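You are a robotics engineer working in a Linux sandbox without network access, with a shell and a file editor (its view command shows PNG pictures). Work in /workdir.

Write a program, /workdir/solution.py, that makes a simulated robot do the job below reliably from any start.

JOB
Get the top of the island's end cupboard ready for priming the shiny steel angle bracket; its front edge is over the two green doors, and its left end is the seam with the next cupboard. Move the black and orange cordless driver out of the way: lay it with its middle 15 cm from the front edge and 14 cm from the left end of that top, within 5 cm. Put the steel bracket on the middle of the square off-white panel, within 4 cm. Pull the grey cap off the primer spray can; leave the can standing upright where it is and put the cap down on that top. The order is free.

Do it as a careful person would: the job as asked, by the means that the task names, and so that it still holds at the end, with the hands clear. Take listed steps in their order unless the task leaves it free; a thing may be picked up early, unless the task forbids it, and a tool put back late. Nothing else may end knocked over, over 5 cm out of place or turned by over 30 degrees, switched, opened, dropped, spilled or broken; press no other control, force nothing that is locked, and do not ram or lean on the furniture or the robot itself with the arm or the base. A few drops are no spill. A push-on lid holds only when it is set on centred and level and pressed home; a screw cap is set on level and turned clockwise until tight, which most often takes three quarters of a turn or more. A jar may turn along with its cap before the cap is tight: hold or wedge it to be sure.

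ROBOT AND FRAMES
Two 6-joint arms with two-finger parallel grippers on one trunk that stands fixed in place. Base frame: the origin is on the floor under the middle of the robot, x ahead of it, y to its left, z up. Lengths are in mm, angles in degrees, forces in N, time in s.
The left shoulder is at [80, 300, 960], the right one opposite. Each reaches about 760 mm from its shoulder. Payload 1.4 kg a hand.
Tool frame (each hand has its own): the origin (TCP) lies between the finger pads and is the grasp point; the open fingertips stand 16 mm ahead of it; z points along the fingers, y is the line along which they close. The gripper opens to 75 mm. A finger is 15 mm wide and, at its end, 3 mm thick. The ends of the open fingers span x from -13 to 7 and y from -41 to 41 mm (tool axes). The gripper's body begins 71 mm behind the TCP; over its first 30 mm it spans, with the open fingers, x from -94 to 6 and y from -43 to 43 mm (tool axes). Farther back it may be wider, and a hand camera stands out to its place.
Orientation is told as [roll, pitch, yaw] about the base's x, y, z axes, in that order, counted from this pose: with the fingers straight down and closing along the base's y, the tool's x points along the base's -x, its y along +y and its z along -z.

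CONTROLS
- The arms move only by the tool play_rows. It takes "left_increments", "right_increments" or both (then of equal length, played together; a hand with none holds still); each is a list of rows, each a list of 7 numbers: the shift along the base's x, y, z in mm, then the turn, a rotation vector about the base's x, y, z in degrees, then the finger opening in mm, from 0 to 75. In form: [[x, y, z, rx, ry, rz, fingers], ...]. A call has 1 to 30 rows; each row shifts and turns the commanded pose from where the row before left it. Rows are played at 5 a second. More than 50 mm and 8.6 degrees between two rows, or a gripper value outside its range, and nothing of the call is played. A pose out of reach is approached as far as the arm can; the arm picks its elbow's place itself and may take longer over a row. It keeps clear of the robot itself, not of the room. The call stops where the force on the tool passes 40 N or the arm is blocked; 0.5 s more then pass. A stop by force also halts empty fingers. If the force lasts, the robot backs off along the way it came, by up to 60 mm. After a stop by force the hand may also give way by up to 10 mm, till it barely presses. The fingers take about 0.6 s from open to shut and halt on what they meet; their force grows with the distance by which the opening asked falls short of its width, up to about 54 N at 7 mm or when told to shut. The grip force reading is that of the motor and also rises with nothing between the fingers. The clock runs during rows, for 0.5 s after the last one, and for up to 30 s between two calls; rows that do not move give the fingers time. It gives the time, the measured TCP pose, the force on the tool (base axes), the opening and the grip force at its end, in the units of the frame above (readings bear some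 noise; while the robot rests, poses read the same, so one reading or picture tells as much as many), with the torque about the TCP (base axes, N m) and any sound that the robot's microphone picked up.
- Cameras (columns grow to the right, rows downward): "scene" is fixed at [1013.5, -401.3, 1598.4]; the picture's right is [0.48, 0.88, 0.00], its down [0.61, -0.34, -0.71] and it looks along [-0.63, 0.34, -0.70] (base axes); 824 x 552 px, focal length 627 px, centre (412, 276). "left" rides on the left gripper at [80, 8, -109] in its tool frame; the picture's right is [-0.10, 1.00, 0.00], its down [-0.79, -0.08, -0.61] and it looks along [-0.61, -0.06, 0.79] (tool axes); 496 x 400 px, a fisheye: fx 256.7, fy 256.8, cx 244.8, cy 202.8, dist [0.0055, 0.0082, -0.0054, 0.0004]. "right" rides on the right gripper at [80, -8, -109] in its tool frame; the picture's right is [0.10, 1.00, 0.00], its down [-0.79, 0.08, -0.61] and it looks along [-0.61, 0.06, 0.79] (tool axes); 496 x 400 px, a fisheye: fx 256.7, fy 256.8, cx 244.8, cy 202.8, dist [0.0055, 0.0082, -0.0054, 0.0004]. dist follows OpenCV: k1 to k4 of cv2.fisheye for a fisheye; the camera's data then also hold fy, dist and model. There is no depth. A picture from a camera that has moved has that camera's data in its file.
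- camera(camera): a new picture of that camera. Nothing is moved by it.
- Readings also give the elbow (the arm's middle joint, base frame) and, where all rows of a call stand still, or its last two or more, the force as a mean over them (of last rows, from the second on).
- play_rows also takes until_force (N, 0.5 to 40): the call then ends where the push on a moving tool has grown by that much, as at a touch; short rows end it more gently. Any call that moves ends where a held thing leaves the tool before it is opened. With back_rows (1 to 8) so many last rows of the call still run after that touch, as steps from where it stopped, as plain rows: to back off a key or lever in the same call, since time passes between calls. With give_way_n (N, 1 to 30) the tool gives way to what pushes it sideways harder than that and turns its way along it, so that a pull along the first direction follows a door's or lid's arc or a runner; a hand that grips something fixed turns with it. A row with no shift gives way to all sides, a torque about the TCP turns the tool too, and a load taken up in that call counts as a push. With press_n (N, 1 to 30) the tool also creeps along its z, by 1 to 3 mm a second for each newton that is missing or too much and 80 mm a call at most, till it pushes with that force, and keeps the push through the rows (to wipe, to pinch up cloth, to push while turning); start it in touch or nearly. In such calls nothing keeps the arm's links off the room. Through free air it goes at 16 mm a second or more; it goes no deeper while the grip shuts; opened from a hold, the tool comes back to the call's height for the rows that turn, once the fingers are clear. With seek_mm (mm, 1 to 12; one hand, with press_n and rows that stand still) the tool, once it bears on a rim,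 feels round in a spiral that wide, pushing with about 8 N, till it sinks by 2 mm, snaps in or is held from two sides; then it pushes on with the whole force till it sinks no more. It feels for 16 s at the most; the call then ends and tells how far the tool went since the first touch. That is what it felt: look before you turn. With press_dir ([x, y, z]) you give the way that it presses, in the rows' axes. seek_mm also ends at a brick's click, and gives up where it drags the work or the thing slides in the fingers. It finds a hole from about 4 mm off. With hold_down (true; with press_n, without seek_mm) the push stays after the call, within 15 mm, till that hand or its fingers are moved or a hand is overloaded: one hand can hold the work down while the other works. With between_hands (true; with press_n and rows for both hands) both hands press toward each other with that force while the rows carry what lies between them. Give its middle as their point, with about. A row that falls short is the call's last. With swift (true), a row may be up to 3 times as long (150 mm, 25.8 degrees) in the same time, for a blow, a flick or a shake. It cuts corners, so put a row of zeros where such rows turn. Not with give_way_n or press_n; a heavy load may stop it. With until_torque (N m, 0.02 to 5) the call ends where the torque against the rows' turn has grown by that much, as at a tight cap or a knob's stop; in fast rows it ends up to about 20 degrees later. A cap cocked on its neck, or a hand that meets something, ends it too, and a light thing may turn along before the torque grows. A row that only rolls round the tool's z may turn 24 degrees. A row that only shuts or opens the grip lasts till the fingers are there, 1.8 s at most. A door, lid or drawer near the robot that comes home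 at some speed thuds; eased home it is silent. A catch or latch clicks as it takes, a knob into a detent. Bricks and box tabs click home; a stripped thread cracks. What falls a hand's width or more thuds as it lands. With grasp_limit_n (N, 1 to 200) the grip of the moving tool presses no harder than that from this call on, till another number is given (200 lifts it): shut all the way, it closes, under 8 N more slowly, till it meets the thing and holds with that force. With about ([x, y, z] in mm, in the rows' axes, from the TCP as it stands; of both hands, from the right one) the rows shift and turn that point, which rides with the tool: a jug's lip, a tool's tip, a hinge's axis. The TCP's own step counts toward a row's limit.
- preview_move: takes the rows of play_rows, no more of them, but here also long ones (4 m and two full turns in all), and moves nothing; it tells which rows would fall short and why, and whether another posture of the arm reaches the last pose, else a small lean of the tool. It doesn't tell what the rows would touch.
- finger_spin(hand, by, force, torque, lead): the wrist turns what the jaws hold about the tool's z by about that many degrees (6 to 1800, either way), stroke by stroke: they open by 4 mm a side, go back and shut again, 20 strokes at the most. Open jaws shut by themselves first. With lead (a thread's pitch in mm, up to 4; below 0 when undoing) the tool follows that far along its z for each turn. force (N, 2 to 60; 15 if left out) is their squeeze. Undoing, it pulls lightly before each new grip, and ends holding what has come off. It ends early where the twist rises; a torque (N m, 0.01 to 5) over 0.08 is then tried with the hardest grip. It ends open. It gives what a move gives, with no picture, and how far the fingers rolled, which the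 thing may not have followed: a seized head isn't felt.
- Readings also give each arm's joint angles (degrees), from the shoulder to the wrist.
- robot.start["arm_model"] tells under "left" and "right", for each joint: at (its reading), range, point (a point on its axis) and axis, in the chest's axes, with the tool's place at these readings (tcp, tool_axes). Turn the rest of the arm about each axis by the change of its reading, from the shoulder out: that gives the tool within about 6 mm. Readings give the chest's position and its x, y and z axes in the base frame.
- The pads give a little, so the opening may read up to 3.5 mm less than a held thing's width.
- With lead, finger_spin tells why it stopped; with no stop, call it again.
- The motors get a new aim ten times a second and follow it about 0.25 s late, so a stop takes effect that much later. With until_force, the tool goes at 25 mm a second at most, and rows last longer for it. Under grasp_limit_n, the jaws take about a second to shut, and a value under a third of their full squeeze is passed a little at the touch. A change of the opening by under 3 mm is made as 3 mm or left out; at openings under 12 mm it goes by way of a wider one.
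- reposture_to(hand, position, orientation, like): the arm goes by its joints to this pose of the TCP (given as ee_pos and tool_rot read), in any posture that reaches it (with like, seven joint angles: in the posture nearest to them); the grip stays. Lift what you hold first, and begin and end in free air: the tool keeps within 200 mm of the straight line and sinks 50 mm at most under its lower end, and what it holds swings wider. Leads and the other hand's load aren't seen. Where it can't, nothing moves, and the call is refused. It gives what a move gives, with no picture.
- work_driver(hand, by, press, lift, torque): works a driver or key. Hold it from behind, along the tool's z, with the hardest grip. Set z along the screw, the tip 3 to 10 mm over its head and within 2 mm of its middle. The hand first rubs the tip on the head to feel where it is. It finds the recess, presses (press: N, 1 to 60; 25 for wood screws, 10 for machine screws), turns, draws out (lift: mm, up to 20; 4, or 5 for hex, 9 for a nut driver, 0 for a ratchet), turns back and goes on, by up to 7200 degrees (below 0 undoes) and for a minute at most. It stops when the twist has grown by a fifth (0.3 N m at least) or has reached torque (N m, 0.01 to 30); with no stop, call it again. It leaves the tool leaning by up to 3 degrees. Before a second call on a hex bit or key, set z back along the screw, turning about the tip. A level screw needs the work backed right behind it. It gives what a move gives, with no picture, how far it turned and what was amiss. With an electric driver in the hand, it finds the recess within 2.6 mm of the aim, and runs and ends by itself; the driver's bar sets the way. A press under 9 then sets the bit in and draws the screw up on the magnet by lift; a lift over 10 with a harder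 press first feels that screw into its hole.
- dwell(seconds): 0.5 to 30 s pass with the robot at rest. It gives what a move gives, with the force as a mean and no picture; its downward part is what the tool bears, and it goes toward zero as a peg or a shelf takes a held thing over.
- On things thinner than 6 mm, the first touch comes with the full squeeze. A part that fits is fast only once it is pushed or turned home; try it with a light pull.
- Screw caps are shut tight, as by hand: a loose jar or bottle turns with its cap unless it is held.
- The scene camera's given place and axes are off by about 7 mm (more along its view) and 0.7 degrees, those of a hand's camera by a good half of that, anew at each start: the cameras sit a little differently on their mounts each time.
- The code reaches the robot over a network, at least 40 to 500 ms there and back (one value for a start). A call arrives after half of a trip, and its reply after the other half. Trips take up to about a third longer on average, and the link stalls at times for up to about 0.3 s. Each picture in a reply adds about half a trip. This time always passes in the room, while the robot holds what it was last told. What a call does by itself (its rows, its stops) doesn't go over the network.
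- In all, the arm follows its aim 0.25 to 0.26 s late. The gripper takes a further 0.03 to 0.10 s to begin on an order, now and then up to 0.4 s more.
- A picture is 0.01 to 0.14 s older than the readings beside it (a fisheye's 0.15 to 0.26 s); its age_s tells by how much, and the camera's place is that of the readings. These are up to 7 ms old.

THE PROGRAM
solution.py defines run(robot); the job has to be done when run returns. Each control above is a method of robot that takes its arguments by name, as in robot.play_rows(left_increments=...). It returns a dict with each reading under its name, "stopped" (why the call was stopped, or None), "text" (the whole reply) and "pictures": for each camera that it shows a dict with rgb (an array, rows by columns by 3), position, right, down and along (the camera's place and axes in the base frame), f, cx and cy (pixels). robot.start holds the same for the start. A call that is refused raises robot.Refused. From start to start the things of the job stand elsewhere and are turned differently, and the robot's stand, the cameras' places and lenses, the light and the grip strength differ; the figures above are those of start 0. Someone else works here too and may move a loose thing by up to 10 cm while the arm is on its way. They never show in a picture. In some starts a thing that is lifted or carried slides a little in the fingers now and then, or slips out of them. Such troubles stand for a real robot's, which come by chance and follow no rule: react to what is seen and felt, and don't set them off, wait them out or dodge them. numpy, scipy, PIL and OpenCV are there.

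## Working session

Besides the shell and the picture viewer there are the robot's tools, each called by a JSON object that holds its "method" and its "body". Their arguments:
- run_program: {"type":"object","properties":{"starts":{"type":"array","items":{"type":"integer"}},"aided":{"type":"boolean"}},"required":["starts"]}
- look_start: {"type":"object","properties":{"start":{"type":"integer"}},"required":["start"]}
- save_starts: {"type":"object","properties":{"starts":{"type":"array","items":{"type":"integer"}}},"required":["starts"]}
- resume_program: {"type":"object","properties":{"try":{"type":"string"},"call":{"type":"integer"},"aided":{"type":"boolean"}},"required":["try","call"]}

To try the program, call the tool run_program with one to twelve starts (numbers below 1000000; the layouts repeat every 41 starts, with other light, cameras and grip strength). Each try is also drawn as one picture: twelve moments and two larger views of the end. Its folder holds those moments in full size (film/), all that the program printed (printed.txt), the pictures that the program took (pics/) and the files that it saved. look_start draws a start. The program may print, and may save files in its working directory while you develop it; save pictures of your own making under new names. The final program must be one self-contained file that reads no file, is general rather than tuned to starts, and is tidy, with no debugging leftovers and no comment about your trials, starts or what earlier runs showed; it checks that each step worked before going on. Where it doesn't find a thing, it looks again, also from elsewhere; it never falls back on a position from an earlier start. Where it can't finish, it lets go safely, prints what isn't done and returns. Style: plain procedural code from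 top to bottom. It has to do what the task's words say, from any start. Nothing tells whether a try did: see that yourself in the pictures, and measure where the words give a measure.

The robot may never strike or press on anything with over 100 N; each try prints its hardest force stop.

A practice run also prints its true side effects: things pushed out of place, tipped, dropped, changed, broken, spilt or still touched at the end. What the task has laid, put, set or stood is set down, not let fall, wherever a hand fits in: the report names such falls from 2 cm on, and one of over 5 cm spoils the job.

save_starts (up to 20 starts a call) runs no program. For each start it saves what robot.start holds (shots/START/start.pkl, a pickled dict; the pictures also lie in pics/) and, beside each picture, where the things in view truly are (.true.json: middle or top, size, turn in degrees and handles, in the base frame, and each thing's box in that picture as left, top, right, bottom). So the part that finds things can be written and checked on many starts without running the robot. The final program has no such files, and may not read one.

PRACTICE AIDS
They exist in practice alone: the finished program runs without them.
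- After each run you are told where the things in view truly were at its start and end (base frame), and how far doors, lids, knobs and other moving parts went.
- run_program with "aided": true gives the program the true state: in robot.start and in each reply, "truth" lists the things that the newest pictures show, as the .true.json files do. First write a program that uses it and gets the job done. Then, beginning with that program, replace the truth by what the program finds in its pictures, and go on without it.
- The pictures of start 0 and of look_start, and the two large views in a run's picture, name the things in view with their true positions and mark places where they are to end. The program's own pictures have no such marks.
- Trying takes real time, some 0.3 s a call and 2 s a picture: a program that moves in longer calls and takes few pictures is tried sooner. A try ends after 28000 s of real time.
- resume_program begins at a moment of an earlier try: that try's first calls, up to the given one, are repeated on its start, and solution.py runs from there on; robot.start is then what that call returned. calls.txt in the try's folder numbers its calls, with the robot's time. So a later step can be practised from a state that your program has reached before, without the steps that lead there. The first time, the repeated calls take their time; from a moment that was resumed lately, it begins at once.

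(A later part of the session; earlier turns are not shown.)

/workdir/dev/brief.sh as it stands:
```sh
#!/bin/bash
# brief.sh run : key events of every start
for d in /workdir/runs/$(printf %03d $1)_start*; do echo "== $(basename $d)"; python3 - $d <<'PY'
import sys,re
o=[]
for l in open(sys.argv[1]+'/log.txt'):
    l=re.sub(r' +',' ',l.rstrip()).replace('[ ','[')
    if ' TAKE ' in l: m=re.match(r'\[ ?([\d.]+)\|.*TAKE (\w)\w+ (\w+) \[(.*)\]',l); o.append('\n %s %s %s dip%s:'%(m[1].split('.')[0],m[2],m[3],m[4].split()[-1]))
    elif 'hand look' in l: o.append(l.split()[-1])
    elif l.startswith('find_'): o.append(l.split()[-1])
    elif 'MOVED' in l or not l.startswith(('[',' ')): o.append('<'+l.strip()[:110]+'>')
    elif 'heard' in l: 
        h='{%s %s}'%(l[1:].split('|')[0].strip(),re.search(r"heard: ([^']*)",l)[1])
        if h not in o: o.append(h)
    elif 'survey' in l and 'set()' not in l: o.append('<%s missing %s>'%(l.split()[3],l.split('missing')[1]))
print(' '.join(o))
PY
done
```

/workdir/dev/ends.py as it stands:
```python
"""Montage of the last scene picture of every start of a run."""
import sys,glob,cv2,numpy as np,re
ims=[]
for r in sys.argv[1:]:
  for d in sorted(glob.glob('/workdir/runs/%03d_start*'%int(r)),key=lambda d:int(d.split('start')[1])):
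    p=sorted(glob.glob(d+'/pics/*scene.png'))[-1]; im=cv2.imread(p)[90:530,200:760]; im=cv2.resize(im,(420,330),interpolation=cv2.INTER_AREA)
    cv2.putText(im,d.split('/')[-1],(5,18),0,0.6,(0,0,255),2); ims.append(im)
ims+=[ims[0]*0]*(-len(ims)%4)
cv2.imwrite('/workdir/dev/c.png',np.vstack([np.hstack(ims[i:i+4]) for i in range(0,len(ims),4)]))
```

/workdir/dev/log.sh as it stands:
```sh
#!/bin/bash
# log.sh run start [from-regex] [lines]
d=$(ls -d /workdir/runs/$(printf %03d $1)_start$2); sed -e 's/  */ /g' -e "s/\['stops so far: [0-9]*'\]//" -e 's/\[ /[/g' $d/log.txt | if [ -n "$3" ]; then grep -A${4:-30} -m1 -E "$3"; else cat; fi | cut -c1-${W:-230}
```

{"method": "run_program", "body": {"starts": [13,14,15,16,17,18,19,41,45,83,125,167]}}

```text
start 13: the program ran to its end; ended at 274 s after 117 calls; force stops 0; side effects: none; picture: runs/014_start13/film.png
truly, at the start (base frame, mm): cordless driver middle [439.0, 55.0, 903.0], turned -18.0 degrees; island end cupboard top top [500.0, -43.0, 870.0], turned -90.0 degrees; steel bracket middle [489.0, -120.0, 895.0], turned 167.0 degrees; primed panel middle [561.0, -334.0, 879.0], turned 168.0 degrees; spray can middle [619.0, -140.0, 959.0], turned 180.0 degrees; tool battery middle [487.0, 163.0, 908.0], turned -18.0 degrees; battery one release catch middle [541.0, 143.0, 907.0], turned to -0.0 degrees (shut 0.0, open 12.0); cordless driver direction switch middle [379.0, -24.0, 899.0], slid to 0.0 (shut 0.0, open 14.0); cordless driver chuck middle [512.0, -28.0, 900.0], turned to 0.0 degrees (shut 0.0, open 360.0); lid middle [619.0, -140.0, 1043.0], turned 180.0 degrees; island end door middle [350.0, -250.0, 479.0], turned to 0.0 degrees (shut 0.0, open 100.0); island inner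 door middle [350.0, 167.0, 479.0], turned to 0.0 degrees (shut 0.0, open 100.0)
truly, at the end (base frame, mm): cordless driver middle [473.0, 222.0, 903.0], turned -13.0 degrees; island end cupboard top top [500.0, -43.0, 870.0], turned -90.0 degrees; steel bracket middle [558.0, -330.0, 913.0], turned 152.0 degrees; primed panel middle [561.0, -334.0, 879.0], turned 168.0 degrees; spray can middle [621.0, -139.0, 959.0], turned -174.0 degrees; lid middle [416.0, -216.0, 895.0], turned 160.0 degrees; tool battery middle [512.0, 333.0, 908.0], turned -13.0 degrees; cordless driver trigger middle [498.0, 205.0, 902.0], slid to -0.0 (shut 0.0, open 9.0); cordless driver direction switch middle [419.0, 138.0, 899.0], slid to 0.0 (shut 0.0, open 14.0); battery one release catch middle [568.0, 317.0, 907.0], turned to -0.0 degrees (shut 0.0, open 12.0)
truly, parts that move: battery one release catch turns from 0 (shut) to 12 (open) degrees: -0 at the start, -0 to -0 on the way, -0 at the end; cordless driver direction switch slides from 0 (shut) to 14 (open) mm: 0 at the start, 0 to 0 on the way, 0 at the end; cordless driver chuck turns from 0 (shut) to 360 (open) degrees: 0 at the start, 0 to 0.2 on the way, 0.2 at the end; island end door turns from 0 (shut) to 100 (open) degrees: 0 at the start, 0 to 0 on the way, 0 at the end; island inner door turns from 0 (shut) to 100 (open) degrees: 0 at the start, 0 to 0 on the way, 0 at the end; cordless driver trigger slides from 0 (shut) to 9 (open) mm: -0 at the start, -0 to -0 on the way, -0 at the end
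all done

start 14: the program ran to its end; ended at 325 s after 129 calls; force stops 0; side effects: none; picture: runs/014_start14/film.png
truly, at the start (base frame, mm): cordless driver middle [439.0, 55.0, 903.0], turned -18.0 degrees; island end cupboard top top [500.0, -43.0, 870.0], turned -90.0 degrees; steel bracket middle [412.0, -211.0, 895.0], turned 90.0 degrees; primed panel middle [550.0, -250.0, 879.0], turned -90.0 degrees; spray can middle [624.0, 7.0, 959.0], turned -148.0 degrees; tool battery middle [487.0, 163.0, 908.0], turned -18.0 degrees; battery one release catch middle [541.0, 143.0, 907.0], turned to -0.0 degrees (shut 0.0, open 12.0); cordless driver direction switch middle [379.0, -24.0, 899.0], slid to 0.0 (shut 0.0, open 14.0); cordless driver trigger middle [463.0, 37.0, 902.0], slid to -0.0 (shut 0.0, open 9.0); cordless driver chuck middle [512.0, -28.0, 900.0], turned to 0.0 degrees (shut 0.0, open 360.0); island end door middle [350.0, -250.0, 479.0], turned to 0.0 degrees (shut 0.0, open 100.0); island inner door middle [350.0, 167.0, 479.0], turned to 0.0 degrees (shut 0.0, open 100.0)
truly, at the end (base frame, mm): cordless driver middle [480.0, 218.0, 903.0], turned -13.0 degrees; island end cupboard top top [500.0, -43.0, 870.0], turned -90.0 degrees; steel bracket middle [556.0, -247.0, 913.0], turned 92.0 degrees; primed panel middle [550.0, -250.0, 879.0], turned -90.0 degrees; spray can middle [626.0, 7.0, 959.0], turned -147.0 degrees; tool battery middle [517.0, 330.0, 908.0], turned -13.0 degrees; cordless driver direction switch middle [428.0, 134.0, 899.0], slid to 0.0 (shut 0.0, open 14.0); cordless driver trigger middle [505.0, 202.0, 902.0], slid to -0.0 (shut 0.0, open 9.0); battery one release catch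 middle [573.0, 315.0, 907.0], turned to -0.0 degrees (shut 0.0, open 12.0)
truly, parts that move: battery one release catch turns from 0 (shut) to 12 (open) degrees: -0 at the start, -0 to -0 on the way, -0 at the end; cordless driver direction switch slides from 0 (shut) to 14 (open) mm: 0 at the start, 0 to 0 on the way, 0 at the end; cordless driver trigger slides from 0 (shut) to 9 (open) mm: -0 at the start, -0 to -0 on the way, -0 at the end; cordless driver chuck turns from 0 (shut) to 360 (open) degrees: 0 at the start, -0.5 to 0.1 on the way, -0.5 at the end; island end door turns from 0 (shut) to 100 (open) degrees: 0 at the start, 0 to 0 on the way, 0 at the end; island inner door turns from 0 (shut) to 100 (open) degrees: 0 at the start, 0 to 0 on the way, 0 at the end
bracket: the right hand does not see the bracket where it should be
all done

start 15: the program ran to its end; ended at 298 s after 116 calls; force stops 0; side effects: none; picture: runs/014_start15/film.png
truly, at the start (base frame, mm): cordless driver middle [389.0, 5.0, 903.0], turned -18.0 degrees; island end cupboard top top [450.0, -93.0, 870.0], turned -90.0 degrees; steel bracket middle [350.0, -250.0, 895.0], turned -90.0 degrees; primed panel middle [504.0, -351.0, 879.0], turned -1.0 degrees; spray can middle [527.0, -163.0, 959.0], turned -114.0 degrees; tool battery middle [437.0, 113.0, 908.0], turned -18.0 degrees; battery one release catch middle [491.0, 93.0, 907.0], turned to -0.0 degrees (shut 0.0, open 12.0); cordless driver trigger middle [413.0, -13.0, 902.0], slid to -0.0 (shut 0.0, open 9.0); cordless driver direction switch middle [329.0, -74.0, 899.0], slid to 0.0 (shut 0.0, open 14.0); lid middle [527.0, -163.0, 1043.0], turned -114.0 degrees; cordless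 driver chuck middle [462.0, -78.0, 900.0], turned to 0.0 degrees (shut 0.0, open 360.0)
truly, at the end (base frame, mm): cordless driver middle [417.0, 177.0, 903.0], turned -13.0 degrees; island end cupboard top top [450.0, -93.0, 870.0], turned -90.0 degrees; steel bracket middle [509.0, -356.0, 913.0], turned -90.0 degrees; primed panel middle [504.0, -351.0, 879.0], turned -1.0 degrees; spray can middle [528.0, -165.0, 959.0], turned -114.0 degrees; tool battery middle [456.0, 289.0, 908.0], turned -13.0 degrees; cordless driver trigger middle [443.0, 161.0, 902.0], slid to -0.0 (shut 0.0, open 9.0); cordless driver direction switch middle [364.0, 93.0, 899.0], slid to 0.0 (shut 0.0, open 14.0); lid middle [361.0, -78.0, 895.0], turned -137.0 degrees
truly, parts that move: battery one release catch turns from 0 (shut) to 12 (open) degrees: -0 at the start, -0 to -0 on the way, -0 at the end; cordless driver trigger slides from 0 (shut) to 9 (open) mm: -0 at the start, -0 to -0 on the way, -0 at the end; cordless driver direction switch slides from 0 (shut) to 14 (open) mm: 0 at the start, 0 to 0 on the way, 0 at the end; cordless driver chuck turns from 0 (shut) to 360 (open) degrees: 0 at the start, 0 to 0 on the way, -0 at the end; island inner door turns from 0 (shut) to 100 (open) degrees: 0 at the start, 0 to 0 on the way, 0 at the end; island end door turns from 0 (shut) to 100 (open) degrees: 0 at the start, 0 to 0 on the way, 0 at the end
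all done

start 16: the program ran to its end; ended at 264 s after 111 calls; force stops 0; side effects: none; picture: runs/014_start16/film.png
truly, at the start (base frame, mm): cordless driver middle [389.0, 105.0, 903.0], turned -18.0 degrees; island end cupboard top top [450.0, 7.0, 870.0], turned -90.0 degrees; steel bracket middle [350.0, -150.0, 895.0], turned -90.0 degrees; primed panel middle [508.0, -247.0, 879.0], turned -76.0 degrees; spray can middle [551.0, 73.0, 959.0], turned 160.0 degrees; tool battery middle [437.0, 213.0, 908.0], turned -18.0 degrees; battery one release catch middle [491.0, 193.0, 907.0], turned to -0.0 degrees (shut 0.0, open 12.0); cordless driver trigger middle [413.0, 87.0, 902.0], slid to -0.0 (shut 0.0, open 9.0); cordless driver direction switch middle [329.0, 26.0, 899.0], slid to 0.0 (shut 0.0, open 14.0); lid middle [551.0, 73.0, 1043.0], turned 160.0 degrees; cordless driver chuck middle [462.0, 22.0, 900.0], turned to 0.0 degrees (shut 0.0, open 360.0)
truly, at the end (base frame, mm): cordless driver middle [432.0, 273.0, 903.0], turned -14.0 degrees; island end cupboard top top [450.0, 7.0, 870.0], turned -90.0 degrees; steel bracket middle [518.0, -246.0, 913.0], turned -90.0 degrees; primed panel middle [508.0, -247.0, 879.0], turned -76.0 degrees; spray can middle [554.0, 75.0, 959.0], turned 160.0 degrees; tool battery middle [472.0, 384.0, 908.0], turned -14.0 degrees; cordless driver direction switch middle [378.0, 190.0, 899.0], slid to 0.0 (shut 0.0, open 14.0); cordless driver trigger middle [457.0, 257.0, 902.0], slid to -0.0 (shut 0.0, open 9.0); battery one release catch middle [527.0, 369.0, 907.0], turned to -0.0 degrees (shut 0.0, open 12.0); cordless driver chuck middle [511.0, 195.0, 900.0], turned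 to 0.3 degrees (shut 0.0, open 360.0); lid middle [394.0, 72.0, 895.0], turned -157.0 degrees
truly, parts that move: battery one release catch turns from 0 (shut) to 12 (open) degrees: -0 at the start, -0 to -0 on the way, -0 at the end; cordless driver trigger slides from 0 (shut) to 9 (open) mm: -0 at the start, -0 to -0 on the way, -0 at the end; cordless driver direction switch slides from 0 (shut) to 14 (open) mm: 0 at the start, 0 to 0 on the way, 0 at the end; cordless driver chuck turns from 0 (shut) to 360 (open) degrees: 0 at the start, 0 to 0.3 on the way, 0.3 at the end; island inner door turns from 0 (shut) to 100 (open) degrees: 0 at the start, 0 to 0 on the way, 0 at the end; island end door turns from 0 (shut) to 100 (open) degrees: 0 at the start, 0 to 0 on the way, 0 at the end
all done

start 17: the program ran to its end; ended at 316 s after 116 calls; force stops 0; side effects: none; picture: runs/014_start17/film.png
truly, at the start (base frame, mm): cordless driver middle [389.0, 55.0, 903.0], turned -18.0 degrees; island end cupboard top top [450.0, -43.0, 870.0], turned -90.0 degrees; steel bracket middle [350.0, -200.0, 895.0], turned -90.0 degrees; primed panel middle [531.0, -241.0, 879.0], turned 4.0 degrees; spray can middle [571.0, -68.0, 959.0], turned -50.0 degrees; tool battery middle [437.0, 163.0, 908.0], turned -18.0 degrees; battery one release catch middle [491.0, 143.0, 907.0], turned to -0.0 degrees (shut 0.0, open 12.0); cordless driver trigger middle [413.0, 37.0, 902.0], slid to -0.0 (shut 0.0, open 9.0); cordless driver direction switch middle [329.0, -24.0, 899.0], slid to 0.0 (shut 0.0, open 14.0); cordless driver chuck middle [462.0, -28.0, 900.0], turned to 0.0 degrees (shut 0.0, open 360.0)
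truly, at the end (base frame, mm): cordless driver middle [418.0, 224.0, 903.0], turned -13.0 degrees; island end cupboard top top [450.0, -43.0, 870.0], turned -90.0 degrees; steel bracket middle [535.0, -237.0, 913.0], turned -91.0 degrees; primed panel middle [531.0, -241.0, 879.0], turned 4.0 degrees; spray can middle [572.0, -69.0, 959.0], turned -50.0 degrees; lid middle [354.0, -398.0, 895.0], turned -104.0 degrees; tool battery middle [456.0, 335.0, 908.0], turned -13.0 degrees; battery one release catch middle [512.0, 321.0, 907.0], turned to -0.0 degrees (shut 0.0, open 12.0); cordless driver trigger middle [444.0, 208.0, 902.0], slid to -0.0 (shut 0.0, open 9.0); cordless driver direction switch middle [366.0, 139.0, 899.0], slid to 0.0 (shut 0.0, open 14.0); cordless driver chuck middle [499.0, 147.0, 900.0], turned to -1.0 degrees (shut 0.0, open 360.0)
truly, parts that move: battery one release catch turns from 0 (shut) to 12 (open) degrees: -0 at the start, -0 to -0 on the way, -0 at the end; cordless driver trigger slides from 0 (shut) to 9 (open) mm: -0 at the start, -0 to -0 on the way, -0 at the end; cordless driver direction switch slides from 0 (shut) to 14 (open) mm: 0 at the start, 0 to 0 on the way, 0 at the end; cordless driver chuck turns from 0 (shut) to 360 (open) degrees: 0 at the start, -1 to 0 on the way, -1 at the end; island inner door turns from 0 (shut) to 100 (open) degrees: 0 at the start, 0 to 0 on the way, 0 at the end; island end door turns from 0 (shut) to 100 (open) degrees: 0 at the start, 0 to 0 on the way, 0 at the end
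all done

start 18: the program ran to its end; ended at 285 s after 116 calls; force stops 0; side effects: none; picture: runs/014_start18/film.png
truly, at the start (base frame, mm): cordless driver middle [439.0, 55.0, 903.0], turned -18.0 degrees; island end cupboard top top [500.0, -43.0, 870.0], turned -90.0 degrees; steel bracket middle [395.0, -243.0, 895.0], turned 104.0 degrees; primed panel middle [577.0, -180.0, 879.0], turned -4.0 degrees; spray can middle [600.0, 17.0, 959.0], turned 165.0 degrees; tool battery middle [487.0, 163.0, 908.0], turned -18.0 degrees; battery one release catch middle [541.0, 143.0, 907.0], turned to -0.0 degrees (shut 0.0, open 12.0); cordless driver direction switch middle [379.0, -24.0, 899.0], slid to 0.0 (shut 0.0, open 14.0); cordless driver trigger middle [463.0, 37.0, 902.0], slid to -0.0 (shut 0.0, open 9.0); cordless driver chuck middle [512.0, -28.0, 900.0], turned to 0.0 degrees (shut 0.0, open 360.0); island end door middle [350.0, -250.0, 479.0], turned to 0.0 degrees (shut 0.0, open 100.0); island inner door middle [350.0, 167.0, 479.0], turned to 0.0 degrees (shut 0.0, open 100.0); lid middle [600.0, 17.0, 1043.0], turned 165.0 degrees
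truly, at the end (base frame, mm): cordless driver middle [481.0, 226.0, 903.0], turned -14.0 degrees; island end cupboard top top [500.0, -43.0, 870.0], turned -90.0 degrees; steel bracket middle [581.0, -177.0, 913.0], turned 104.0 degrees; primed panel middle [577.0, -180.0, 879.0], turned -4.0 degrees; spray can middle [605.0, 19.0, 959.0], turned 164.0 degrees; tool battery middle [522.0, 336.0, 908.0], turned -14.0 degrees; cordless driver direction switch middle [427.0, 142.0, 899.0], slid to 0.0 (shut 0.0, open 14.0); cordless driver trigger middle [507.0, 209.0, 902.0], slid to -0.0 (shut 0.0, open 9.0); battery one release catch middle [577.0, 321.0, 907.0], turned to -0.0 degrees (shut 0.0, open 12.0)
truly, parts that move: battery one release catch turns from 0 (shut) to 12 (open) degrees: -0 at the start, -0 to -0 on the way, -0 at the end; cordless driver direction switch slides from 0 (shut) to 14 (open) mm: 0 at the start, 0 to 0 on the way, 0 at the end; cordless driver trigger slides from 0 (shut) to 9 (open) mm: -0 at the start, -0 to -0 on the way, -0 at the end; cordless driver chuck turns from 0 (shut) to 360 (open) degrees: 0 at the start, -0.6 to 0.1 on the way, -0.6 at the end; island end door turns from 0 (shut) to 100 (open) degrees: 0 at the start, 0 to 0 on the way, 0 at the end; island inner door turns from 0 (shut) to 100 (open) degrees: 0 at the start, 0 to 0 on the way, 0 at the end
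all done

start 19: the program ran to its end; ended at 264 s after 117 calls; force stops 0; side effects: none; picture: runs/014_start19/film.png
truly, at the start (base frame, mm): cordless driver middle [389.0, 5.0, 903.0], turned -18.0 degrees; island end cupboard top top [450.0, -93.0, 870.0], turned -90.0 degrees; steel bracket middle [360.0, -267.0, 895.0], turned 84.0 degrees; primed panel middle [521.0, -341.0, 879.0], turned -180.0 degrees; spray can middle [569.0, -137.0, 959.0], turned 132.0 degrees; tool battery middle [437.0, 113.0, 908.0], turned -18.0 degrees; battery one release catch middle [491.0, 93.0, 907.0], turned to -0.0 degrees (shut 0.0, open 12.0); cordless driver trigger middle [413.0, -13.0, 902.0], slid to -0.0 (shut 0.0, open 9.0); cordless driver direction switch middle [329.0, -74.0, 899.0], slid to 0.0 (shut 0.0, open 14.0); cordless driver chuck middle [462.0, -78.0, 900.0], turned to 0.0 degrees (shut 0.0, open 360.0)
truly, at the end (base frame, mm): cordless driver middle [422.0, 179.0, 903.0], turned -14.0 degrees; island end cupboard top top [450.0, -93.0, 870.0], turned -90.0 degrees; steel bracket middle [528.0, -336.0, 913.0], turned 83.0 degrees; primed panel middle [521.0, -341.0, 879.0], turned -180.0 degrees; spray can middle [570.0, -140.0, 959.0], turned 132.0 degrees; tool battery middle [463.0, 289.0, 908.0], turned -14.0 degrees; battery one release catch middle [518.0, 273.0, 907.0], turned to -0.0 degrees (shut 0.0, open 12.0); cordless driver trigger middle [447.0, 162.0, 902.0], slid to -0.0 (shut 0.0, open 9.0); lid middle [392.0, -85.0, 895.0], turned 74.0 degrees; cordless driver direction switch middle [367.0, 96.0, 899.0], slid to 0.0 (shut 0.0, open 14.0)
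truly, parts that move: battery one release catch turns from 0 (shut) to 12 (open) degrees: -0 at the start, -0 to -0 on the way, -0 at the end; cordless driver trigger slides from 0 (shut) to 9 (open) mm: -0 at the start, -0 to -0 on the way, -0 at the end; cordless driver direction switch slides from 0 (shut) to 14 (open) mm: 0 at the start, 0 to 0 on the way, 0 at the end; cordless driver chuck turns from 0 (shut) to 360 (open) degrees: 0 at the start, -0.6 to 0 on the way, -0.6 at the end; island inner door turns from 0 (shut) to 100 (open) degrees: 0 at the start, 0 to 0 on the way, 0 at the end; island end door turns from 0 (shut) to 100 (open) degrees: 0 at the start, 0 to 0 on the way, 0 at the end
a move was stopped: stopped in row 10 (left hand): the arm was blocked; the commanded pose is now the measured one
a move was stopped: stopped in row 30 (left hand): the arm was blocked; the commanded pose is now the measured one
a move was stopped: stopped in row 10 (left hand): the arm was blocked; the commanded pose is now the measured one
all done

start 41: the program ran to its end; ended at 285 s after 113 calls; force stops 0; side effects: none; picture: runs/014_start41/film.png
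truly, at the start (base frame, mm): cordless driver middle [389.0, 55.0, 903.0], turned -18.0 degrees; island end cupboard top top [450.0, -43.0, 870.0], turned -90.0 degrees; steel bracket middle [345.0, -161.0, 895.0], turned -94.0 degrees; primed panel middle [489.0, -254.0, 879.0], turned 89.0 degrees; spray can middle [576.0, -17.0, 959.0], turned -80.0 degrees; tool battery middle [437.0, 163.0, 908.0], turned -18.0 degrees; battery one release catch middle [491.0, 143.0, 907.0], turned to -0.0 degrees (shut 0.0, open 12.0); cordless driver trigger middle [413.0, 37.0, 902.0], slid to -0.0 (shut 0.0, open 9.0); cordless driver direction switch middle [329.0, -24.0, 899.0], slid to 0.0 (shut 0.0, open 14.0); cordless driver chuck middle [462.0, -28.0, 900.0], turned to 0.0 degrees (shut 0.0, open 360.0); lid middle [576.0, -17.0, 1043.0], turned -80.0 degrees
truly, at the end (base frame, mm): cordless driver middle [430.0, 225.0, 903.0], turned -14.0 degrees; island end cupboard top top [450.0, -43.0, 870.0], turned -90.0 degrees; steel bracket middle [497.0, -253.0, 913.0], turned -93.0 degrees; primed panel middle [489.0, -254.0, 879.0], turned 89.0 degrees; spray can middle [577.0, -14.0, 959.0], turned -81.0 degrees; tool battery middle [471.0, 335.0, 908.0], turned -14.0 degrees; battery one release catch middle [526.0, 319.0, 907.0], turned to -0.0 degrees (shut 0.0, open 12.0); cordless driver trigger middle [455.0, 208.0, 902.0], slid to -0.0 (shut 0.0, open 9.0); cordless driver direction switch middle [375.0, 142.0, 899.0], slid to 0.0 (shut 0.0, open 14.0); cordless driver chuck middle [508.0, 146.0, 900.0], turned to -0.5 degrees (shut 0.0, open 360.0)
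truly, parts that move: battery one release catch turns from 0 (shut) to 12 (open) degrees: -0 at the start, -0 to -0 on the way, -0 at the end; cordless driver trigger slides from 0 (shut) to 9 (open) mm: -0 at the start, -0 to -0 on the way, -0 at the end; cordless driver direction switch slides from 0 (shut) to 14 (open) mm: 0 at the start, 0 to 0 on the way, 0 at the end; cordless driver chuck turns from 0 (shut) to 360 (open) degrees: 0 at the start, -0.5 to 0 on the way, -0.5 at the end; island inner door turns from 0 (shut) to 100 (open) degrees: 0 at the start, 0 to 0 on the way, 0 at the end; island end door turns from 0 (shut) to 100 (open) degrees: 0 at the start, 0 to 0 on the way, 0 at the end
all done

start 45: the program ran to its end; ended at 299 s after 115 calls; force stops 0; side effects: none; picture: runs/014_start45/film.png
truly, at the start (base frame, mm): cordless driver middle [389.0, 55.0, 903.0], turned -18.0 degrees; island end cupboard top top [450.0, -43.0, 870.0], turned -90.0 degrees; steel bracket middle [350.0, -200.0, 895.0], turned -90.0 degrees; primed panel middle [517.0, -274.0, 879.0], turned 91.0 degrees; spray can middle [527.0, -120.0, 959.0], turned -85.0 degrees; tool battery middle [437.0, 163.0, 908.0], turned -18.0 degrees; battery one release catch middle [491.0, 143.0, 907.0], turned to -0.0 degrees (shut 0.0, open 12.0); cordless driver trigger middle [413.0, 37.0, 902.0], slid to -0.0 (shut 0.0, open 9.0); cordless driver direction switch middle [329.0, -24.0, 899.0], slid to 0.0 (shut 0.0, open 14.0); cordless driver chuck middle [462.0, -28.0, 900.0], turned to 0.0 degrees (shut 0.0, open 360.0)
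truly, at the end (base frame, mm): cordless driver middle [422.0, 215.0, 903.0], turned -13.0 degrees; island end cupboard top top [450.0, -43.0, 870.0], turned -90.0 degrees; steel bracket middle [518.0, -278.0, 913.0], turned -88.0 degrees; primed panel middle [517.0, -274.0, 879.0], turned 91.0 degrees; spray can middle [527.0, -117.0, 959.0], turned -85.0 degrees; tool battery middle [460.0, 326.0, 908.0], turned -13.0 degrees; cordless driver trigger middle [447.0, 198.0, 902.0], slid to -0.0 (shut 0.0, open 9.0); cordless driver direction switch middle [369.0, 131.0, 899.0], slid to 0.0 (shut 0.0, open 14.0); cordless driver chuck middle [502.0, 137.0, 900.0], turned to -0.5 degrees (shut 0.0, open 360.0)
truly, parts that move: battery one release catch turns from 0 (shut) to 12 (open) degrees: -0 at the start, -0 to -0 on the way, -0 at the end; cordless driver trigger slides from 0 (shut) to 9 (open) mm: -0 at the start, -0 to -0 on the way, -0 at the end; cordless driver direction switch slides from 0 (shut) to 14 (open) mm: 0 at the start, 0 to 0 on the way, 0 at the end; cordless driver chuck turns from 0 (shut) to 360 (open) degrees: 0 at the start, -0.5 to 0.1 on the way, -0.5 at the end; island inner door turns from 0 (shut) to 100 (open) degrees: 0 at the start, 0 to 0 on the way, 0 at the end; island end door turns from 0 (shut) to 100 (open) degrees: 0 at the start, 0 to 0 on the way, 0 at the end
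all done

start 83: the program ran to its end; ended at 264 s after 115 calls; force stops 0; side effects: none; picture: runs/014_start83/film.png
truly, at the start (base frame, mm): cordless driver middle [389.0, 55.0, 903.0], turned -18.0 degrees; island end cupboard top top [450.0, -43.0, 870.0], turned -90.0 degrees; steel bracket middle [356.0, -211.0, 895.0], turned 92.0 degrees; primed panel middle [526.0, -293.0, 879.0], turned 98.0 degrees; spray can middle [577.0, -41.0, 959.0], turned -82.0 degrees; tool battery middle [437.0, 163.0, 908.0], turned -18.0 degrees; battery one release catch middle [491.0, 143.0, 907.0], turned to -0.0 degrees (shut 0.0, open 12.0); cordless driver trigger middle [413.0, 37.0, 902.0], slid to -0.0 (shut 0.0, open 9.0); cordless driver direction switch middle [329.0, -24.0, 899.0], slid to 0.0 (shut 0.0, open 14.0); cordless driver chuck middle [462.0, -28.0, 900.0], turned to 0.0 degrees (shut 0.0, open 360.0); lid middle [577.0, -41.0, 1043.0], turned -82.0 degrees
truly, at the end (base frame, mm): cordless driver middle [441.0, 223.0, 903.0], turned -14.0 degrees; island end cupboard top top [450.0, -43.0, 870.0], turned -90.0 degrees; steel bracket middle [532.0, -294.0, 913.0], turned 91.0 degrees; primed panel middle [526.0, -293.0, 879.0], turned 98.0 degrees; spray can middle [580.0, -41.0, 959.0], turned -82.0 degrees; tool battery middle [482.0, 334.0, 908.0], turned -14.0 degrees; battery one release catch middle [537.0, 318.0, 907.0], turned to -0.0 degrees (shut 0.0, open 12.0); cordless driver trigger middle [466.0, 206.0, 902.0], slid to -0.0 (shut 0.0, open 9.0); cordless driver direction switch middle [386.0, 141.0, 899.0], slid to 0.0 (shut 0.0, open 14.0)
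truly, parts that move: battery one release catch turns from 0 (shut) to 12 (open) degrees: -0 at the start, -0 to -0 on the way, -0 at the end; cordless driver trigger slides from 0 (shut) to 9 (open) mm: -0 at the start, -0 to -0 on the way, -0 at the end; cordless driver direction switch slides from 0 (shut) to 14 (open) mm: 0 at the start, 0 to 0 on the way, 0 at the end; cordless driver chuck turns from 0 (shut) to 360 (open) degrees: 0 at the start, -0.4 to 0 on the way, -0.4 at the end; island inner door turns from 0 (shut) to 100 (open) degrees: 0 at the start, 0 to 0 on the way, 0 at the end; island end door turns from 0 (shut) to 100 (open) degrees: 0 at the start, 0 to 0 on the way, 0 at the end
all done

start 125: the program ran to its end; ended at 403 s after 154 calls; force stops 0; side effects: none; picture: runs/014_start125/film.png
truly, at the start (base frame, mm): cordless driver middle [389.0, 105.0, 903.0], turned -18.0 degrees; island end cupboard top top [450.0, 7.0, 870.0], turned -90.0 degrees; steel bracket middle [343.0, -102.0, 895.0], turned 102.0 degrees; primed panel middle [513.0, -225.0, 879.0], turned -169.0 degrees; spray can middle [522.0, -49.0, 959.0], turned 89.0 degrees; tool battery middle [437.0, 213.0, 908.0], turned -18.0 degrees; battery one release catch middle [491.0, 193.0, 907.0], turned to -0.0 degrees (shut 0.0, open 12.0); cordless driver trigger middle [413.0, 87.0, 902.0], slid to -0.0 (shut 0.0, open 9.0); cordless driver direction switch middle [329.0, 26.0, 899.0], slid to 0.0 (shut 0.0, open 14.0); cordless driver chuck middle [462.0, 22.0, 900.0], turned to 0.0 degrees (shut 0.0, open 360.0); lid middle [522.0, -49.0, 1043.0], turned 89.0 degrees
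truly, at the end (base frame, mm): cordless driver middle [428.0, 260.0, 903.0], turned -13.0 degrees; island end cupboard top top [450.0, 7.0, 870.0], turned -90.0 degrees; steel bracket middle [516.0, -221.0, 913.0], turned 101.0 degrees; primed panel middle [513.0, -225.0, 879.0], turned -169.0 degrees; spray can middle [524.0, -52.0, 959.0], turned 89.0 degrees; lid middle [361.0, -354.0, 895.0], turned 45.0 degrees; tool battery middle [465.0, 371.0, 908.0], turned -13.0 degrees; cordless driver trigger middle [453.0, 244.0, 902.0], slid to -0.0 (shut 0.0, open 9.0); cordless driver direction switch middle [376.0, 175.0, 899.0], slid to 0.0 (shut 0.0, open 14.0); cordless driver chuck middle [508.0, 183.0, 900.0], turned to -0.8 degrees (shut 0.0, open 360.0)
truly, parts that move: battery one release catch turns from 0 (shut) to 12 (open) degrees: -0 at the start, -0 to -0 on the way, -0 at the end; cordless driver trigger slides from 0 (shut) to 9 (open) mm: -0 at the start, -0 to -0 on the way, -0 at the end; cordless driver direction switch slides from 0 (shut) to 14 (open) mm: 0 at the start, 0 to 0 on the way, 0 at the end; cordless driver chuck turns from 0 (shut) to 360 (open) degrees: 0 at the start, -0.8 to 0 on the way, -0.8 at the end; island inner door turns from 0 (shut) to 100 (open) degrees: 0 at the start, 0 to 0 on the way, 0 at the end
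cap: not found: cap
cap: not found: cap
cap: not found: cap
all done

start 167: the program ran to its end; ended at 282 s after 115 calls; force stops 0; side effects: none; picture: runs/014_start167/film.png
truly, at the start (base frame, mm): cordless driver middle [389.0, 105.0, 903.0], turned -18.0 degrees; island end cupboard top top [450.0, 7.0, 870.0], turned -90.0 degrees; steel bracket middle [343.0, -187.0, 895.0], turned 75.0 degrees; primed panel middle [502.0, -180.0, 879.0], turned -176.0 degrees; spray can middle [570.0, 11.0, 959.0], turned 161.0 degrees; tool battery middle [437.0, 213.0, 908.0], turned -18.0 degrees; battery one release catch middle [491.0, 193.0, 907.0], turned to -0.0 degrees (shut 0.0, open 12.0); cordless driver trigger middle [413.0, 87.0, 902.0], slid to -0.0 (shut 0.0, open 9.0); cordless driver direction switch middle [329.0, 26.0, 899.0], slid to 0.0 (shut 0.0, open 14.0); cordless driver chuck middle [462.0, 22.0, 900.0], turned to 0.0 degrees (shut 0.0, open 360.0); lid middle [570.0, 11.0, 1043.0], turned 161.0 degrees
truly, at the end (base frame, mm): cordless driver middle [440.0, 273.0, 903.0], turned -11.0 degrees; island end cupboard top top [450.0, 7.0, 870.0], turned -90.0 degrees; steel bracket middle [509.0, -180.0, 913.0], turned 75.0 degrees; primed panel middle [502.0, -180.0, 879.0], turned -176.0 degrees; spray can middle [583.0, 18.0, 959.0], turned 150.0 degrees; tool battery middle [475.0, 385.0, 908.0], turned -11.0 degrees; cordless driver trigger middle [466.0, 258.0, 902.0], slid to -0.0 (shut 0.0, open 9.0); cordless driver direction switch middle [390.0, 188.0, 899.0], slid to 0.0 (shut 0.0, open 14.0); battery one release catch middle [531.0, 372.0, 907.0], turned to -0.0 degrees (shut 0.0, open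 12.0); cordless driver chuck middle [522.0, 198.0, 900.0], turned to -0.5 degrees (shut 0.0, open 360.0)
truly, parts that move: battery one release catch turns from 0 (shut) to 12 (open) degrees: -0 at the start, -0 to -0 on the way, -0 at the end; cordless driver trigger slides from 0 (shut) to 9 (open) mm: -0 at the start, -0 to -0 on the way, -0 at the end; cordless driver direction switch slides from 0 (shut) to 14 (open) mm: 0 at the start, 0 to 0 on the way, 0 at the end; cordless driver chuck turns from 0 (shut) to 360 (open) degrees: 0 at the start, -0.5 to 0 on the way, -0.5 at the end; island inner door turns from 0 (shut) to 100 (open) degrees: 0 at the start, 0 to 0 on the way, 0 at the end; island end door turns from 0 (shut) to 100 (open) degrees: 0 at the start, 0 to 0 on the way, 0 at the end
all done
```

```bash
cd /workdir; dev/brief.sh 14 | grep -vE "driver dip|bracket dip50.: 0.[0-9]+ 0.[0-9]+ 0.[0-9]+ <all" | cut -c1-420; python3 dev/ends.py 14
```

```text
== 014_start125
0.83 0.88 0.72 0.67 
 86 l can dip7.: 0.93 0.87 0.84 
 120 r can dip34.: 0.82 0.76 0.72 {154.2 pop} <29 missing  {'cap'}> <30 missing  {'cap'}> <31 missing  {'cap'}> <32 missing  {'cap'}> <33 missing  {'cap'}> <cap: not found: cap> <35 missing  {'cap'}> <36 missing  {'cap'}> <37 missing  {'cap'}> <38 missing  {'cap'}> <39 missing  {'cap'}> <cap: not found: cap> 
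 297 r bracket dip50.: 0.84 0.83 0.83 <50 missing  {'cap'}> <51 missing  {'cap'}> <52 missing  {'cap'}> <53 missing  {'cap'}> <54 missing  {'cap'}> <cap: not found: cap> <all done>
== 014_start13
0.93 0.89 0.80 0.63 
 87 l can dip7.: 0.91 0.87 0.87 
 126 r can dip34.: 0.86 0.80 0.78 {166.2 pop} 
 214 r bracket dip70.: 0.82 0.83 0.84 <all done>
== 014_start14
0.93 0.97 0.67 0.82 
 98 r can dip12.: 0.89 0.86 0.83 
 136 l can dip26.: 0.91 0.75 0.68 {183.2 pop} 
 235 r bracket dip50.: 0.80 0.24 <bracket: the right hand does not see the bracket where it should be> 
== 014_start15
0.95 0.81 0.83 0.63 
 98 l can dip7.: 0.94 0.90 0.88 
 140 r can dip42.: 0.85 0.82 0.79 {183.3 pop} 
== 014_start16
0.83 0.89 0.91 0.78 
 87 r can dip7.: 0.87 0.87 0.80 
 113 l can dip34.: 0.80 0.81 0.75 {158.3 pop} 
== 014_start167
0.84 0.90 0.85 0.70 
 92 r can dip12.: 0.89 0.86 0.64 
 125 l can dip18.: 0.78 0.70 0.67 {164.9 pop} 
== 014_start17
0.78 0.83 0.91 0.73 
 103 l can dip7.: 0.92 0.88 0.84 
 149 r can dip18.: 0.80 0.84 0.79 {190.2 pop} 
== 014_start18
0.91 0.95 0.81 0.75 
 97 r can dip12.: 0.90 0.88 0.80 
 126 l can dip26.: 0.82 0.79 0.73 {168.2 pop} 
== 014_start19
0.93 0.90 0.91 0.67 
 86 l can dip7.: 0.88 0.85 0.85 
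 123 r can dip26.: 0.84 0.75 0.77 <a move was stopped: stopped in row 10 (left hand): the arm was blocked; the commanded pose is now the measured> <a move was stopped: stopped in row 30 (left hand): the arm was blocked; the commanded pose is now the measured> <a move was stopped: stopped in row 10 (left hand): the arm was blocked; the commanded pose is now the measured> 
== 014_start41
0.87 0.80 0.89 0.69 
 97 r can dip12.: 0.92 0.91 0.83 
 125 l can dip18.: 0.71 0.66 0.68 {171.4 pop} 
== 014_start45
0.84 0.90 0.92 0.66 
 96 l can dip12.: 0.94 0.93 0.89 
 136 r can dip34.: 0.85 0.81 0.78 {175.0 pop} 
== 014_start83
0.88 0.97 0.86 0.64 
 90 r can dip12.: 0.92 0.88 0.81 
 116 l can dip18.: 0.74 0.71 0.68 {154.7 pop} 
```

View /workdir/dev/c.png

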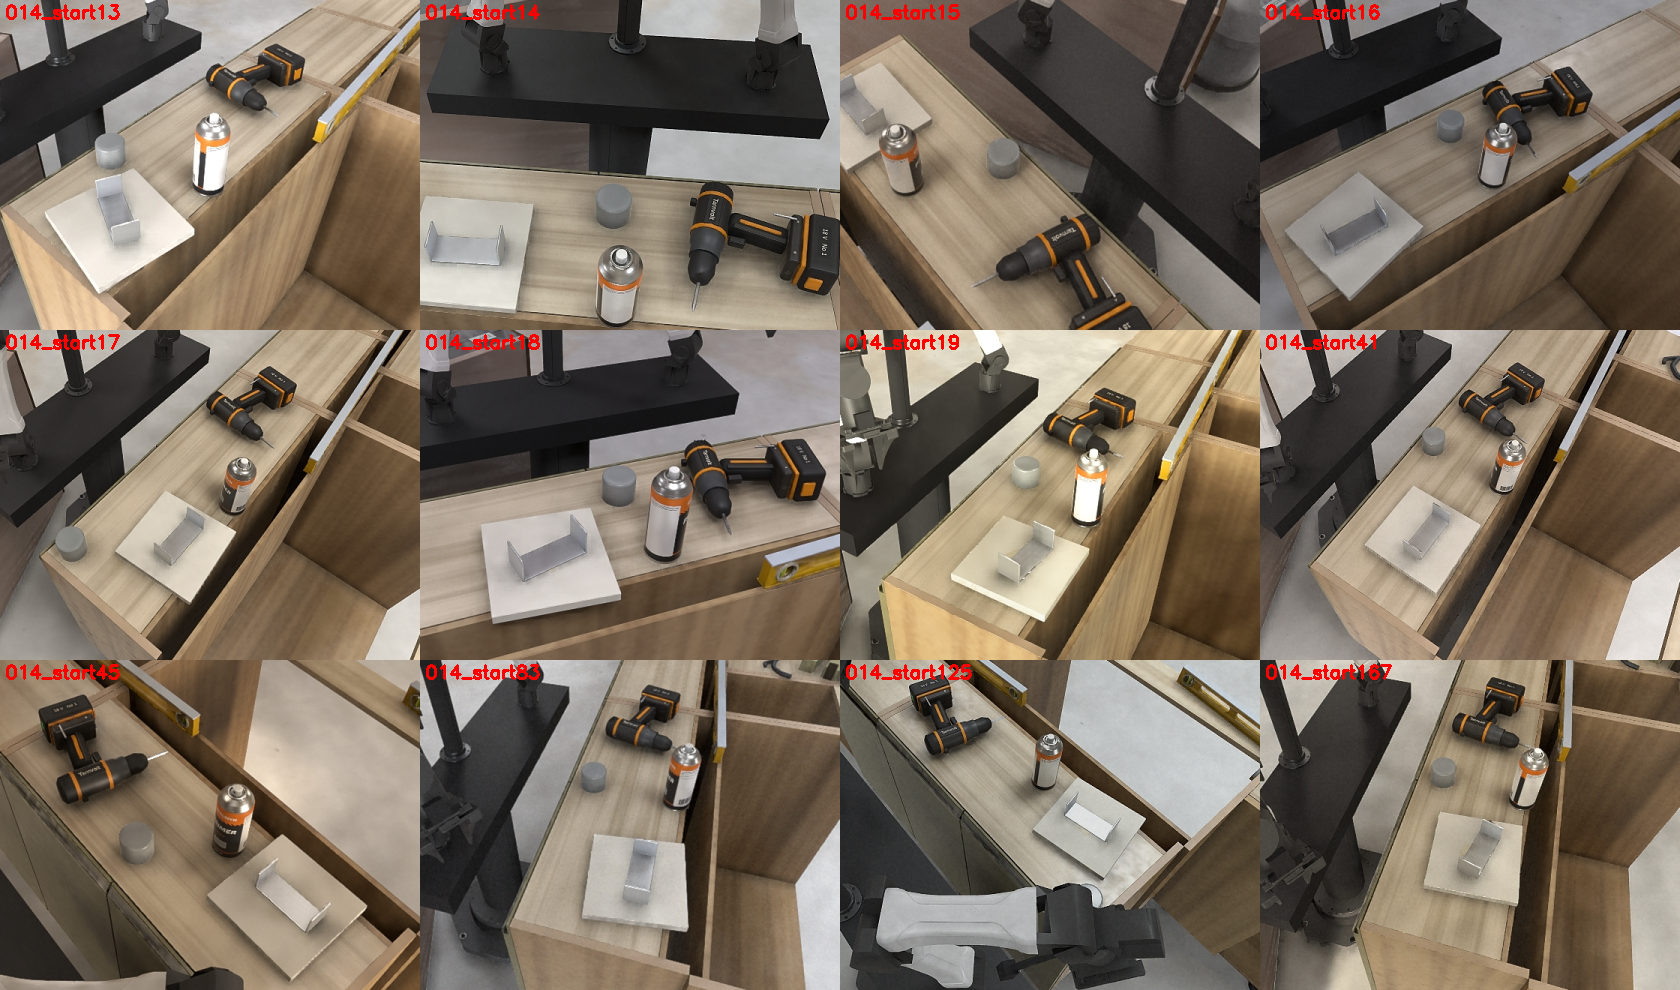

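```bash
cd /workdir && W=150 dev/log.sh 14 167 "TAKE right can" 34 | grep -v route; W=150 dev/log.sh 14 167 "heard" 40 | grep -E "\] r " | head -8; echo; W=150 dev/log.sh 14 19 "hand look 26" 16
```

```text
[92.8| 32] TAKE right can [-0. -3.9 108.8 90. 0. 12. ]
[104.6| 32] r 33 [571. -96.8 1013.3 89. -0.3 12.2] miss [-0.2 -2.3 0.6 -1. -0.3 0.2] F [-7. 1.6 -1.4] w 75.0 
 low scene look 15 panel [502.3 -178.6 870. 4.5 0. 0. ] 0.60
 hand look 16 can [571.8 14.5 870.4 0.2 -0.8 0.4] [0.5 2.3 0.4 0.2 -0.8 0.4] 0.89
[110.2| 35] r 7 [574. -47.5 984.1 90.5 0.7 10.7] miss [1.9 2.6 -8. 0.3 1.1 -0.5] F [6. -0.9 0.1] w 75.0 
[111.8| 35] r 2 [571.6 -49.1 989.8 90.7 -0.2 11.1] miss [-0.5 1. -2.3 0.5 0.2 -0.1] F [4.6 0.4 -1. ] w 75.0 
 low scene look 17 panel [502.3 -178.3 870. 4.5 0. 0. ] 0.61
 hand look 18 can [572. 16.3 872. 1.5 -0.8 0.7] [0.2 1.8 1.6 1.3 -0. 0.3] 0.86
[116.1| 36] r 4 [572.1 -22.8 999.1 91.4 -1.6 11.2] miss [-1.6 -1.9 11.2 -0.1 -0.9 -0. ] F [-3.3 -1.1 -0.1] w 75.0 
[117.7| 36] r 2 [574.1 -21.9 988.7 91.4 -0.9 11.3] miss [0.4 -1. 0.8 -0.1 -0.2 0.1] F [-4.2 -1.1 0.1] w 75.0 
 hand look 20 can [581.3 24.1 870.4 1.3 -0.5 0.3] [9.3 7.8 -1.6 -0.2 0.3 -0.4] 0.64
[122.4| 38] r 6 [578.5 21.6 981.4 91.9 0.8 11.1] miss [-3.9 1.6 2.2 0.6 1.1 -0.4] F [-10.7 -3.5 -0.1] w 75.0 
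[123.8| 38] r 1 [582.2 21.8 982.2 91.8 -0.5 11.3] miss [-0.2 1.8 3. 0.5 -0.1 -0.2] F [-8.2 -2. -0.2] w 75.0 
[125.3| 38] r 1 [582. 22.1 981.9 91.8 -0.1 11.2] miss [-0.2 0.3 -0.3 -0. 0.4 -0.1] F [2.3 -0.4 2.2] w 65.0 
[125.3| 38] TAKE left can [-0.2 0.9 176.3 -80. 0. 18. ]
[133.3| 38] l 30 [552.7 114.1 1094.3 -78.9 -0. 17.9] miss [-1. 2.7 3.5 1.1 -0. -0.1] F [-6.4 -0.9 -2.9] w 74.8 
 hand look 22 can [581.4 22.2 870.5 -0.8 0.1 -0.9] [10.2 10. 0.5 -0.8 0.1 -0.9] 0.78
[138.6| 40] l 6 [570.1 80.5 1065.4 -81.4 -1. 17.8] miss [-2.2 -1.1 -0.6 -0.6 -0.1 -0.2] F [-9.3 1. -3.4] w 74.8 
 hand look 24 can [581.3 21.1 869.2 -0.8 0.5 -0.7] [-0.1 -1.1 -1.3 0. 0.4 0.2] 0.70
[142.8| 42] l 4 [577.7 53.7 1063. -81.3 -0.2 17.2] miss [1.3 -0.3 7. -0.4 0.5 -0.4] F [-0.1 1.1 1. ] w 74.8 
[144.1| 42] l 1 [578.2 53.9 1045.8 -81. -1.5 17.9] miss [1.8 -0.1 -10.2 -0.1 -0.8 0.3] F [7.8 0.3 2.7] w 74.8 
[145.7| 42] l 2 [577.9 53.6 1047. -80.6 -1.7 18. ] miss [1.5 -0.4 -9. 0.2 -0.9 0.4] F [5.7 -0.2 0.3] w 74.8 
[147.3| 42] l 2 [576.4 54.1 1058.2 -80.5 -0.7 17.6] miss [0. 0.1 2.2 0.3 0.1 -0. ] F [4.1 -0.4 0.1] w 74.8 
 hand look 26 can [580.5 20.6 870.9 -0.2 0.7 -0.4] [-0.8 -0.5 1.7 0.6 0.2 0.3] 0.67
[151.7| 43] l 5 [576.7 24.4 1060.4 -80.3 0.5 17.1] miss [-3.8 2.8 13.2 -0.1 1.1 -0.3] F [-1.9 1. 0.5] w 74.8 
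[153.3| 43] l 2 [581.6 21.2 1049.9 -80.1 -0.1 16.9] miss [1.1 -0.4 2.7 0.1 0.4 -0.5] F [2.3 0.7 2.1] w 74.8 
[155.4| 43] l 1 [581.4 21. 1048.9 -80. -0.1 17. ] miss [-0.2 -0.2 -1. 0.1 -0. 0.1] F [2. 0.7 1.9] w 64.8 
[158.1| 43] l 8 [582.4 20.8 1051.8 -80.2 0.3 16.7] miss [4.6 5.8 -56.2 2.6 -7.3 5.5] F [6.4 0.5 -4. ] w 64.8 
[158.1| 43] r 8 [583.5 21.7 980. 91.4 -0.2 11.4] miss [3.4 4. 35.9 1.6 -4.9 -3. ] F [-0.4 -1. 7.5] w 65.0 
[164.9| 43] l 28 [575.8 12.8 1114.3 -83.3 8.5 10.9] miss [-2. -2.2 6.3 -0.6 0.8 -0.3] F [1.8 -0.1 3.4] w 64.8 ['heard: pop']
[164.9| 43] r 28 [584. 21.4 979.7 91.8 -0.9 11. ] miss [3.9 3.7 35.6 2. -5.6 -3.5] F [0.5 -0.8 6.7] w 65.0 ['heard: pop']
[168.3| 43] r 11 [583.4 21.9 981.5 92. -1.2 10.8] miss [1.5 -0.3 -0.4 0.2 -1. -0.4] F [-7.1 -1.1 -0.1] w 65.0 
[168.3| 44] LAY left cap [10.2 8.8 31.9 -80. -0.1 17. ] [366. 18. 870. 41.7] 138
[164.9| 43] r 28 [584. 21.4 979.7 91.8 -0.9 11. ] miss [3.9 3.7 35.6 2. -5.6 -3.5] F [0.5 -0.8 6.7] w 65.0 ['heard: pop']
[168.3| 43] r 11 [583.4 21.9 981.5 92. -1.2 10.8] miss [1.5 -0.3 -0.4 0.2 -1. -0.4] F [-7.1 -1.1 -0.1] w 65.0 
[208.4| 46] r 1 [585.8 21.1 979.7 91.1 -1.4 11.5] miss [2.1 -1.1 -2. -0.7 -0.3 0.5] F [1.4 0.1 1.1] w 75.0 
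[211.6| 46] r 10 [587.2 -60.5 1009.1 90.6 -1.8 12.3] miss [0.2 1.7 0.4 -0.5 -0.4 0.7] F [-9.5 0.8 -1.4] w 75.0 
[220.2| 46] r 33 [225.2 -439.9 1049.7 -30.5 0.7 64.8] miss [0.2 0.1 -10.3 -0.5 0.7 -0.2] F [-0.6 1.8 -3. ] w 75.0 
[230.4| 52] r 12 [259.9 -225.5 997.9 -15.7 0. 50.1] miss [-0.9 -1.4 3.5 0. 0. 0.1] F [0.7 -0.7 1.7] w 50.0 
[236.7| 55] r 8 [297.8 -233.7 949.3 -15.3 0.2 50.2] miss [1.6 -0.7 0.7 -0.3 0. -1. ] F [-0.5 1.7 2.5] w 50.0 
[241.2| 57] r 4 [314.6 -238.5 925.6 -14.5 0.4 51.4] miss [-0.8 1.1 -0.2 -0.1 -0.2 0.2] F [-0.5 1.3 2.2] w 50.0 

 hand look 26 can [565. -141.1 877.1 -0.5 -1.4 2.3] [0.1 0.7 0.2 -0.3 -0.3 0.1] 0.77
[143.9| 51] r 5 [564.8 -143.1 1058.2 69.9 -2.3 24. ] miss [0.4 -1.3 4.6 0.4 -0.6 0.1] F [-0.7 -1.1 1.6] w 75.1 
[145.1| 51] r 1 [565.5 -142.3 1046.4 69.3 -1. 24. ] miss [1.1 -0.5 -7.2 -0.2 0.7 0.1] F [4.3 -1. 2.2] w 75.1 
[146.3| 51] r 1 [565.1 -141.9 1046.7 69.2 -0.9 24. ] miss [0.7 -0.1 -6.9 -0.3 0.7 0.1] F [0.6 -0.5 -1.4] w 75.1 
[147.5| 51] r 1 [564.8 -141.8 1053.7 69.5 -1.6 24. ] miss [0.4 0. 0.1 0.1 0.1 0.1] F [-2.7 -0.2 -3. ] w 75.1 
[148.9| 51] r 1 [563.6 -141.1 1053.7 69.7 -1.3 24.1] miss [-1.2 0.7 0. 0.1 0.3 0.1] F [3.7 -1. 0.1] w 64.6 
 ! play a move was stopped: stopped in row 10 (left hand): the arm was blocked; the commanded pose is now the measured one
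a move was stopped: stopped in row 10 (left hand): the arm was blocked; the commanded pose is now the measured one
[154.6| 51] l 8 [573. -136.1 972. -53.6 -0.7 8. ] miss [17.3 -17. 77.8 -1.3 3.3 -12.5] F [0.5 -0.4 6.6] w 65.3 
[154.6| 51] r 8 [564.3 -143. 1057.1 69.4 -2. 24.1] miss [-2.1 -11.6 -59.2 -3.3 8.6 7.4] F [-7.6 0.9 -13.6] w 64.6 
 ! play a move was stopped: stopped in row 30 (left hand): the arm was blocked; the commanded pose is now the measured one
a move was stopped: stopped in row 30 (left hand): the arm was blocked; the commanded pose is now the measured one
 ! play a move was stopped: stopped in row 10 (left hand): the arm was blocked; the commanded pose is now the measured one
a move was stopped: stopped in row 10 (left hand): the arm was blocked; the commanded pose is now the measured one
[164.9| 51] LAY right cap [-6. -6.4 36.7 69.7 -1.3 24.1] [390. -84. 870. -56.] 71
[164.9| 52] route right [403.6 -121.4 1104.7 40.9 -21.1 8.6] [375.4 -88.3 952.9 16. -11.3 19.8] [381.3 -82.6 942.7 13.7 -1.3 24.1] {'arm': 26}
[175.1| 52] r 37 [378.2 -82.9 942.6 13.9 -1.8 23.6] miss [-3.1 -0.3 -0.1 0.2 -0.5 -0.4] F [-3.5 -2.5 -0.8] w 64.1 
```

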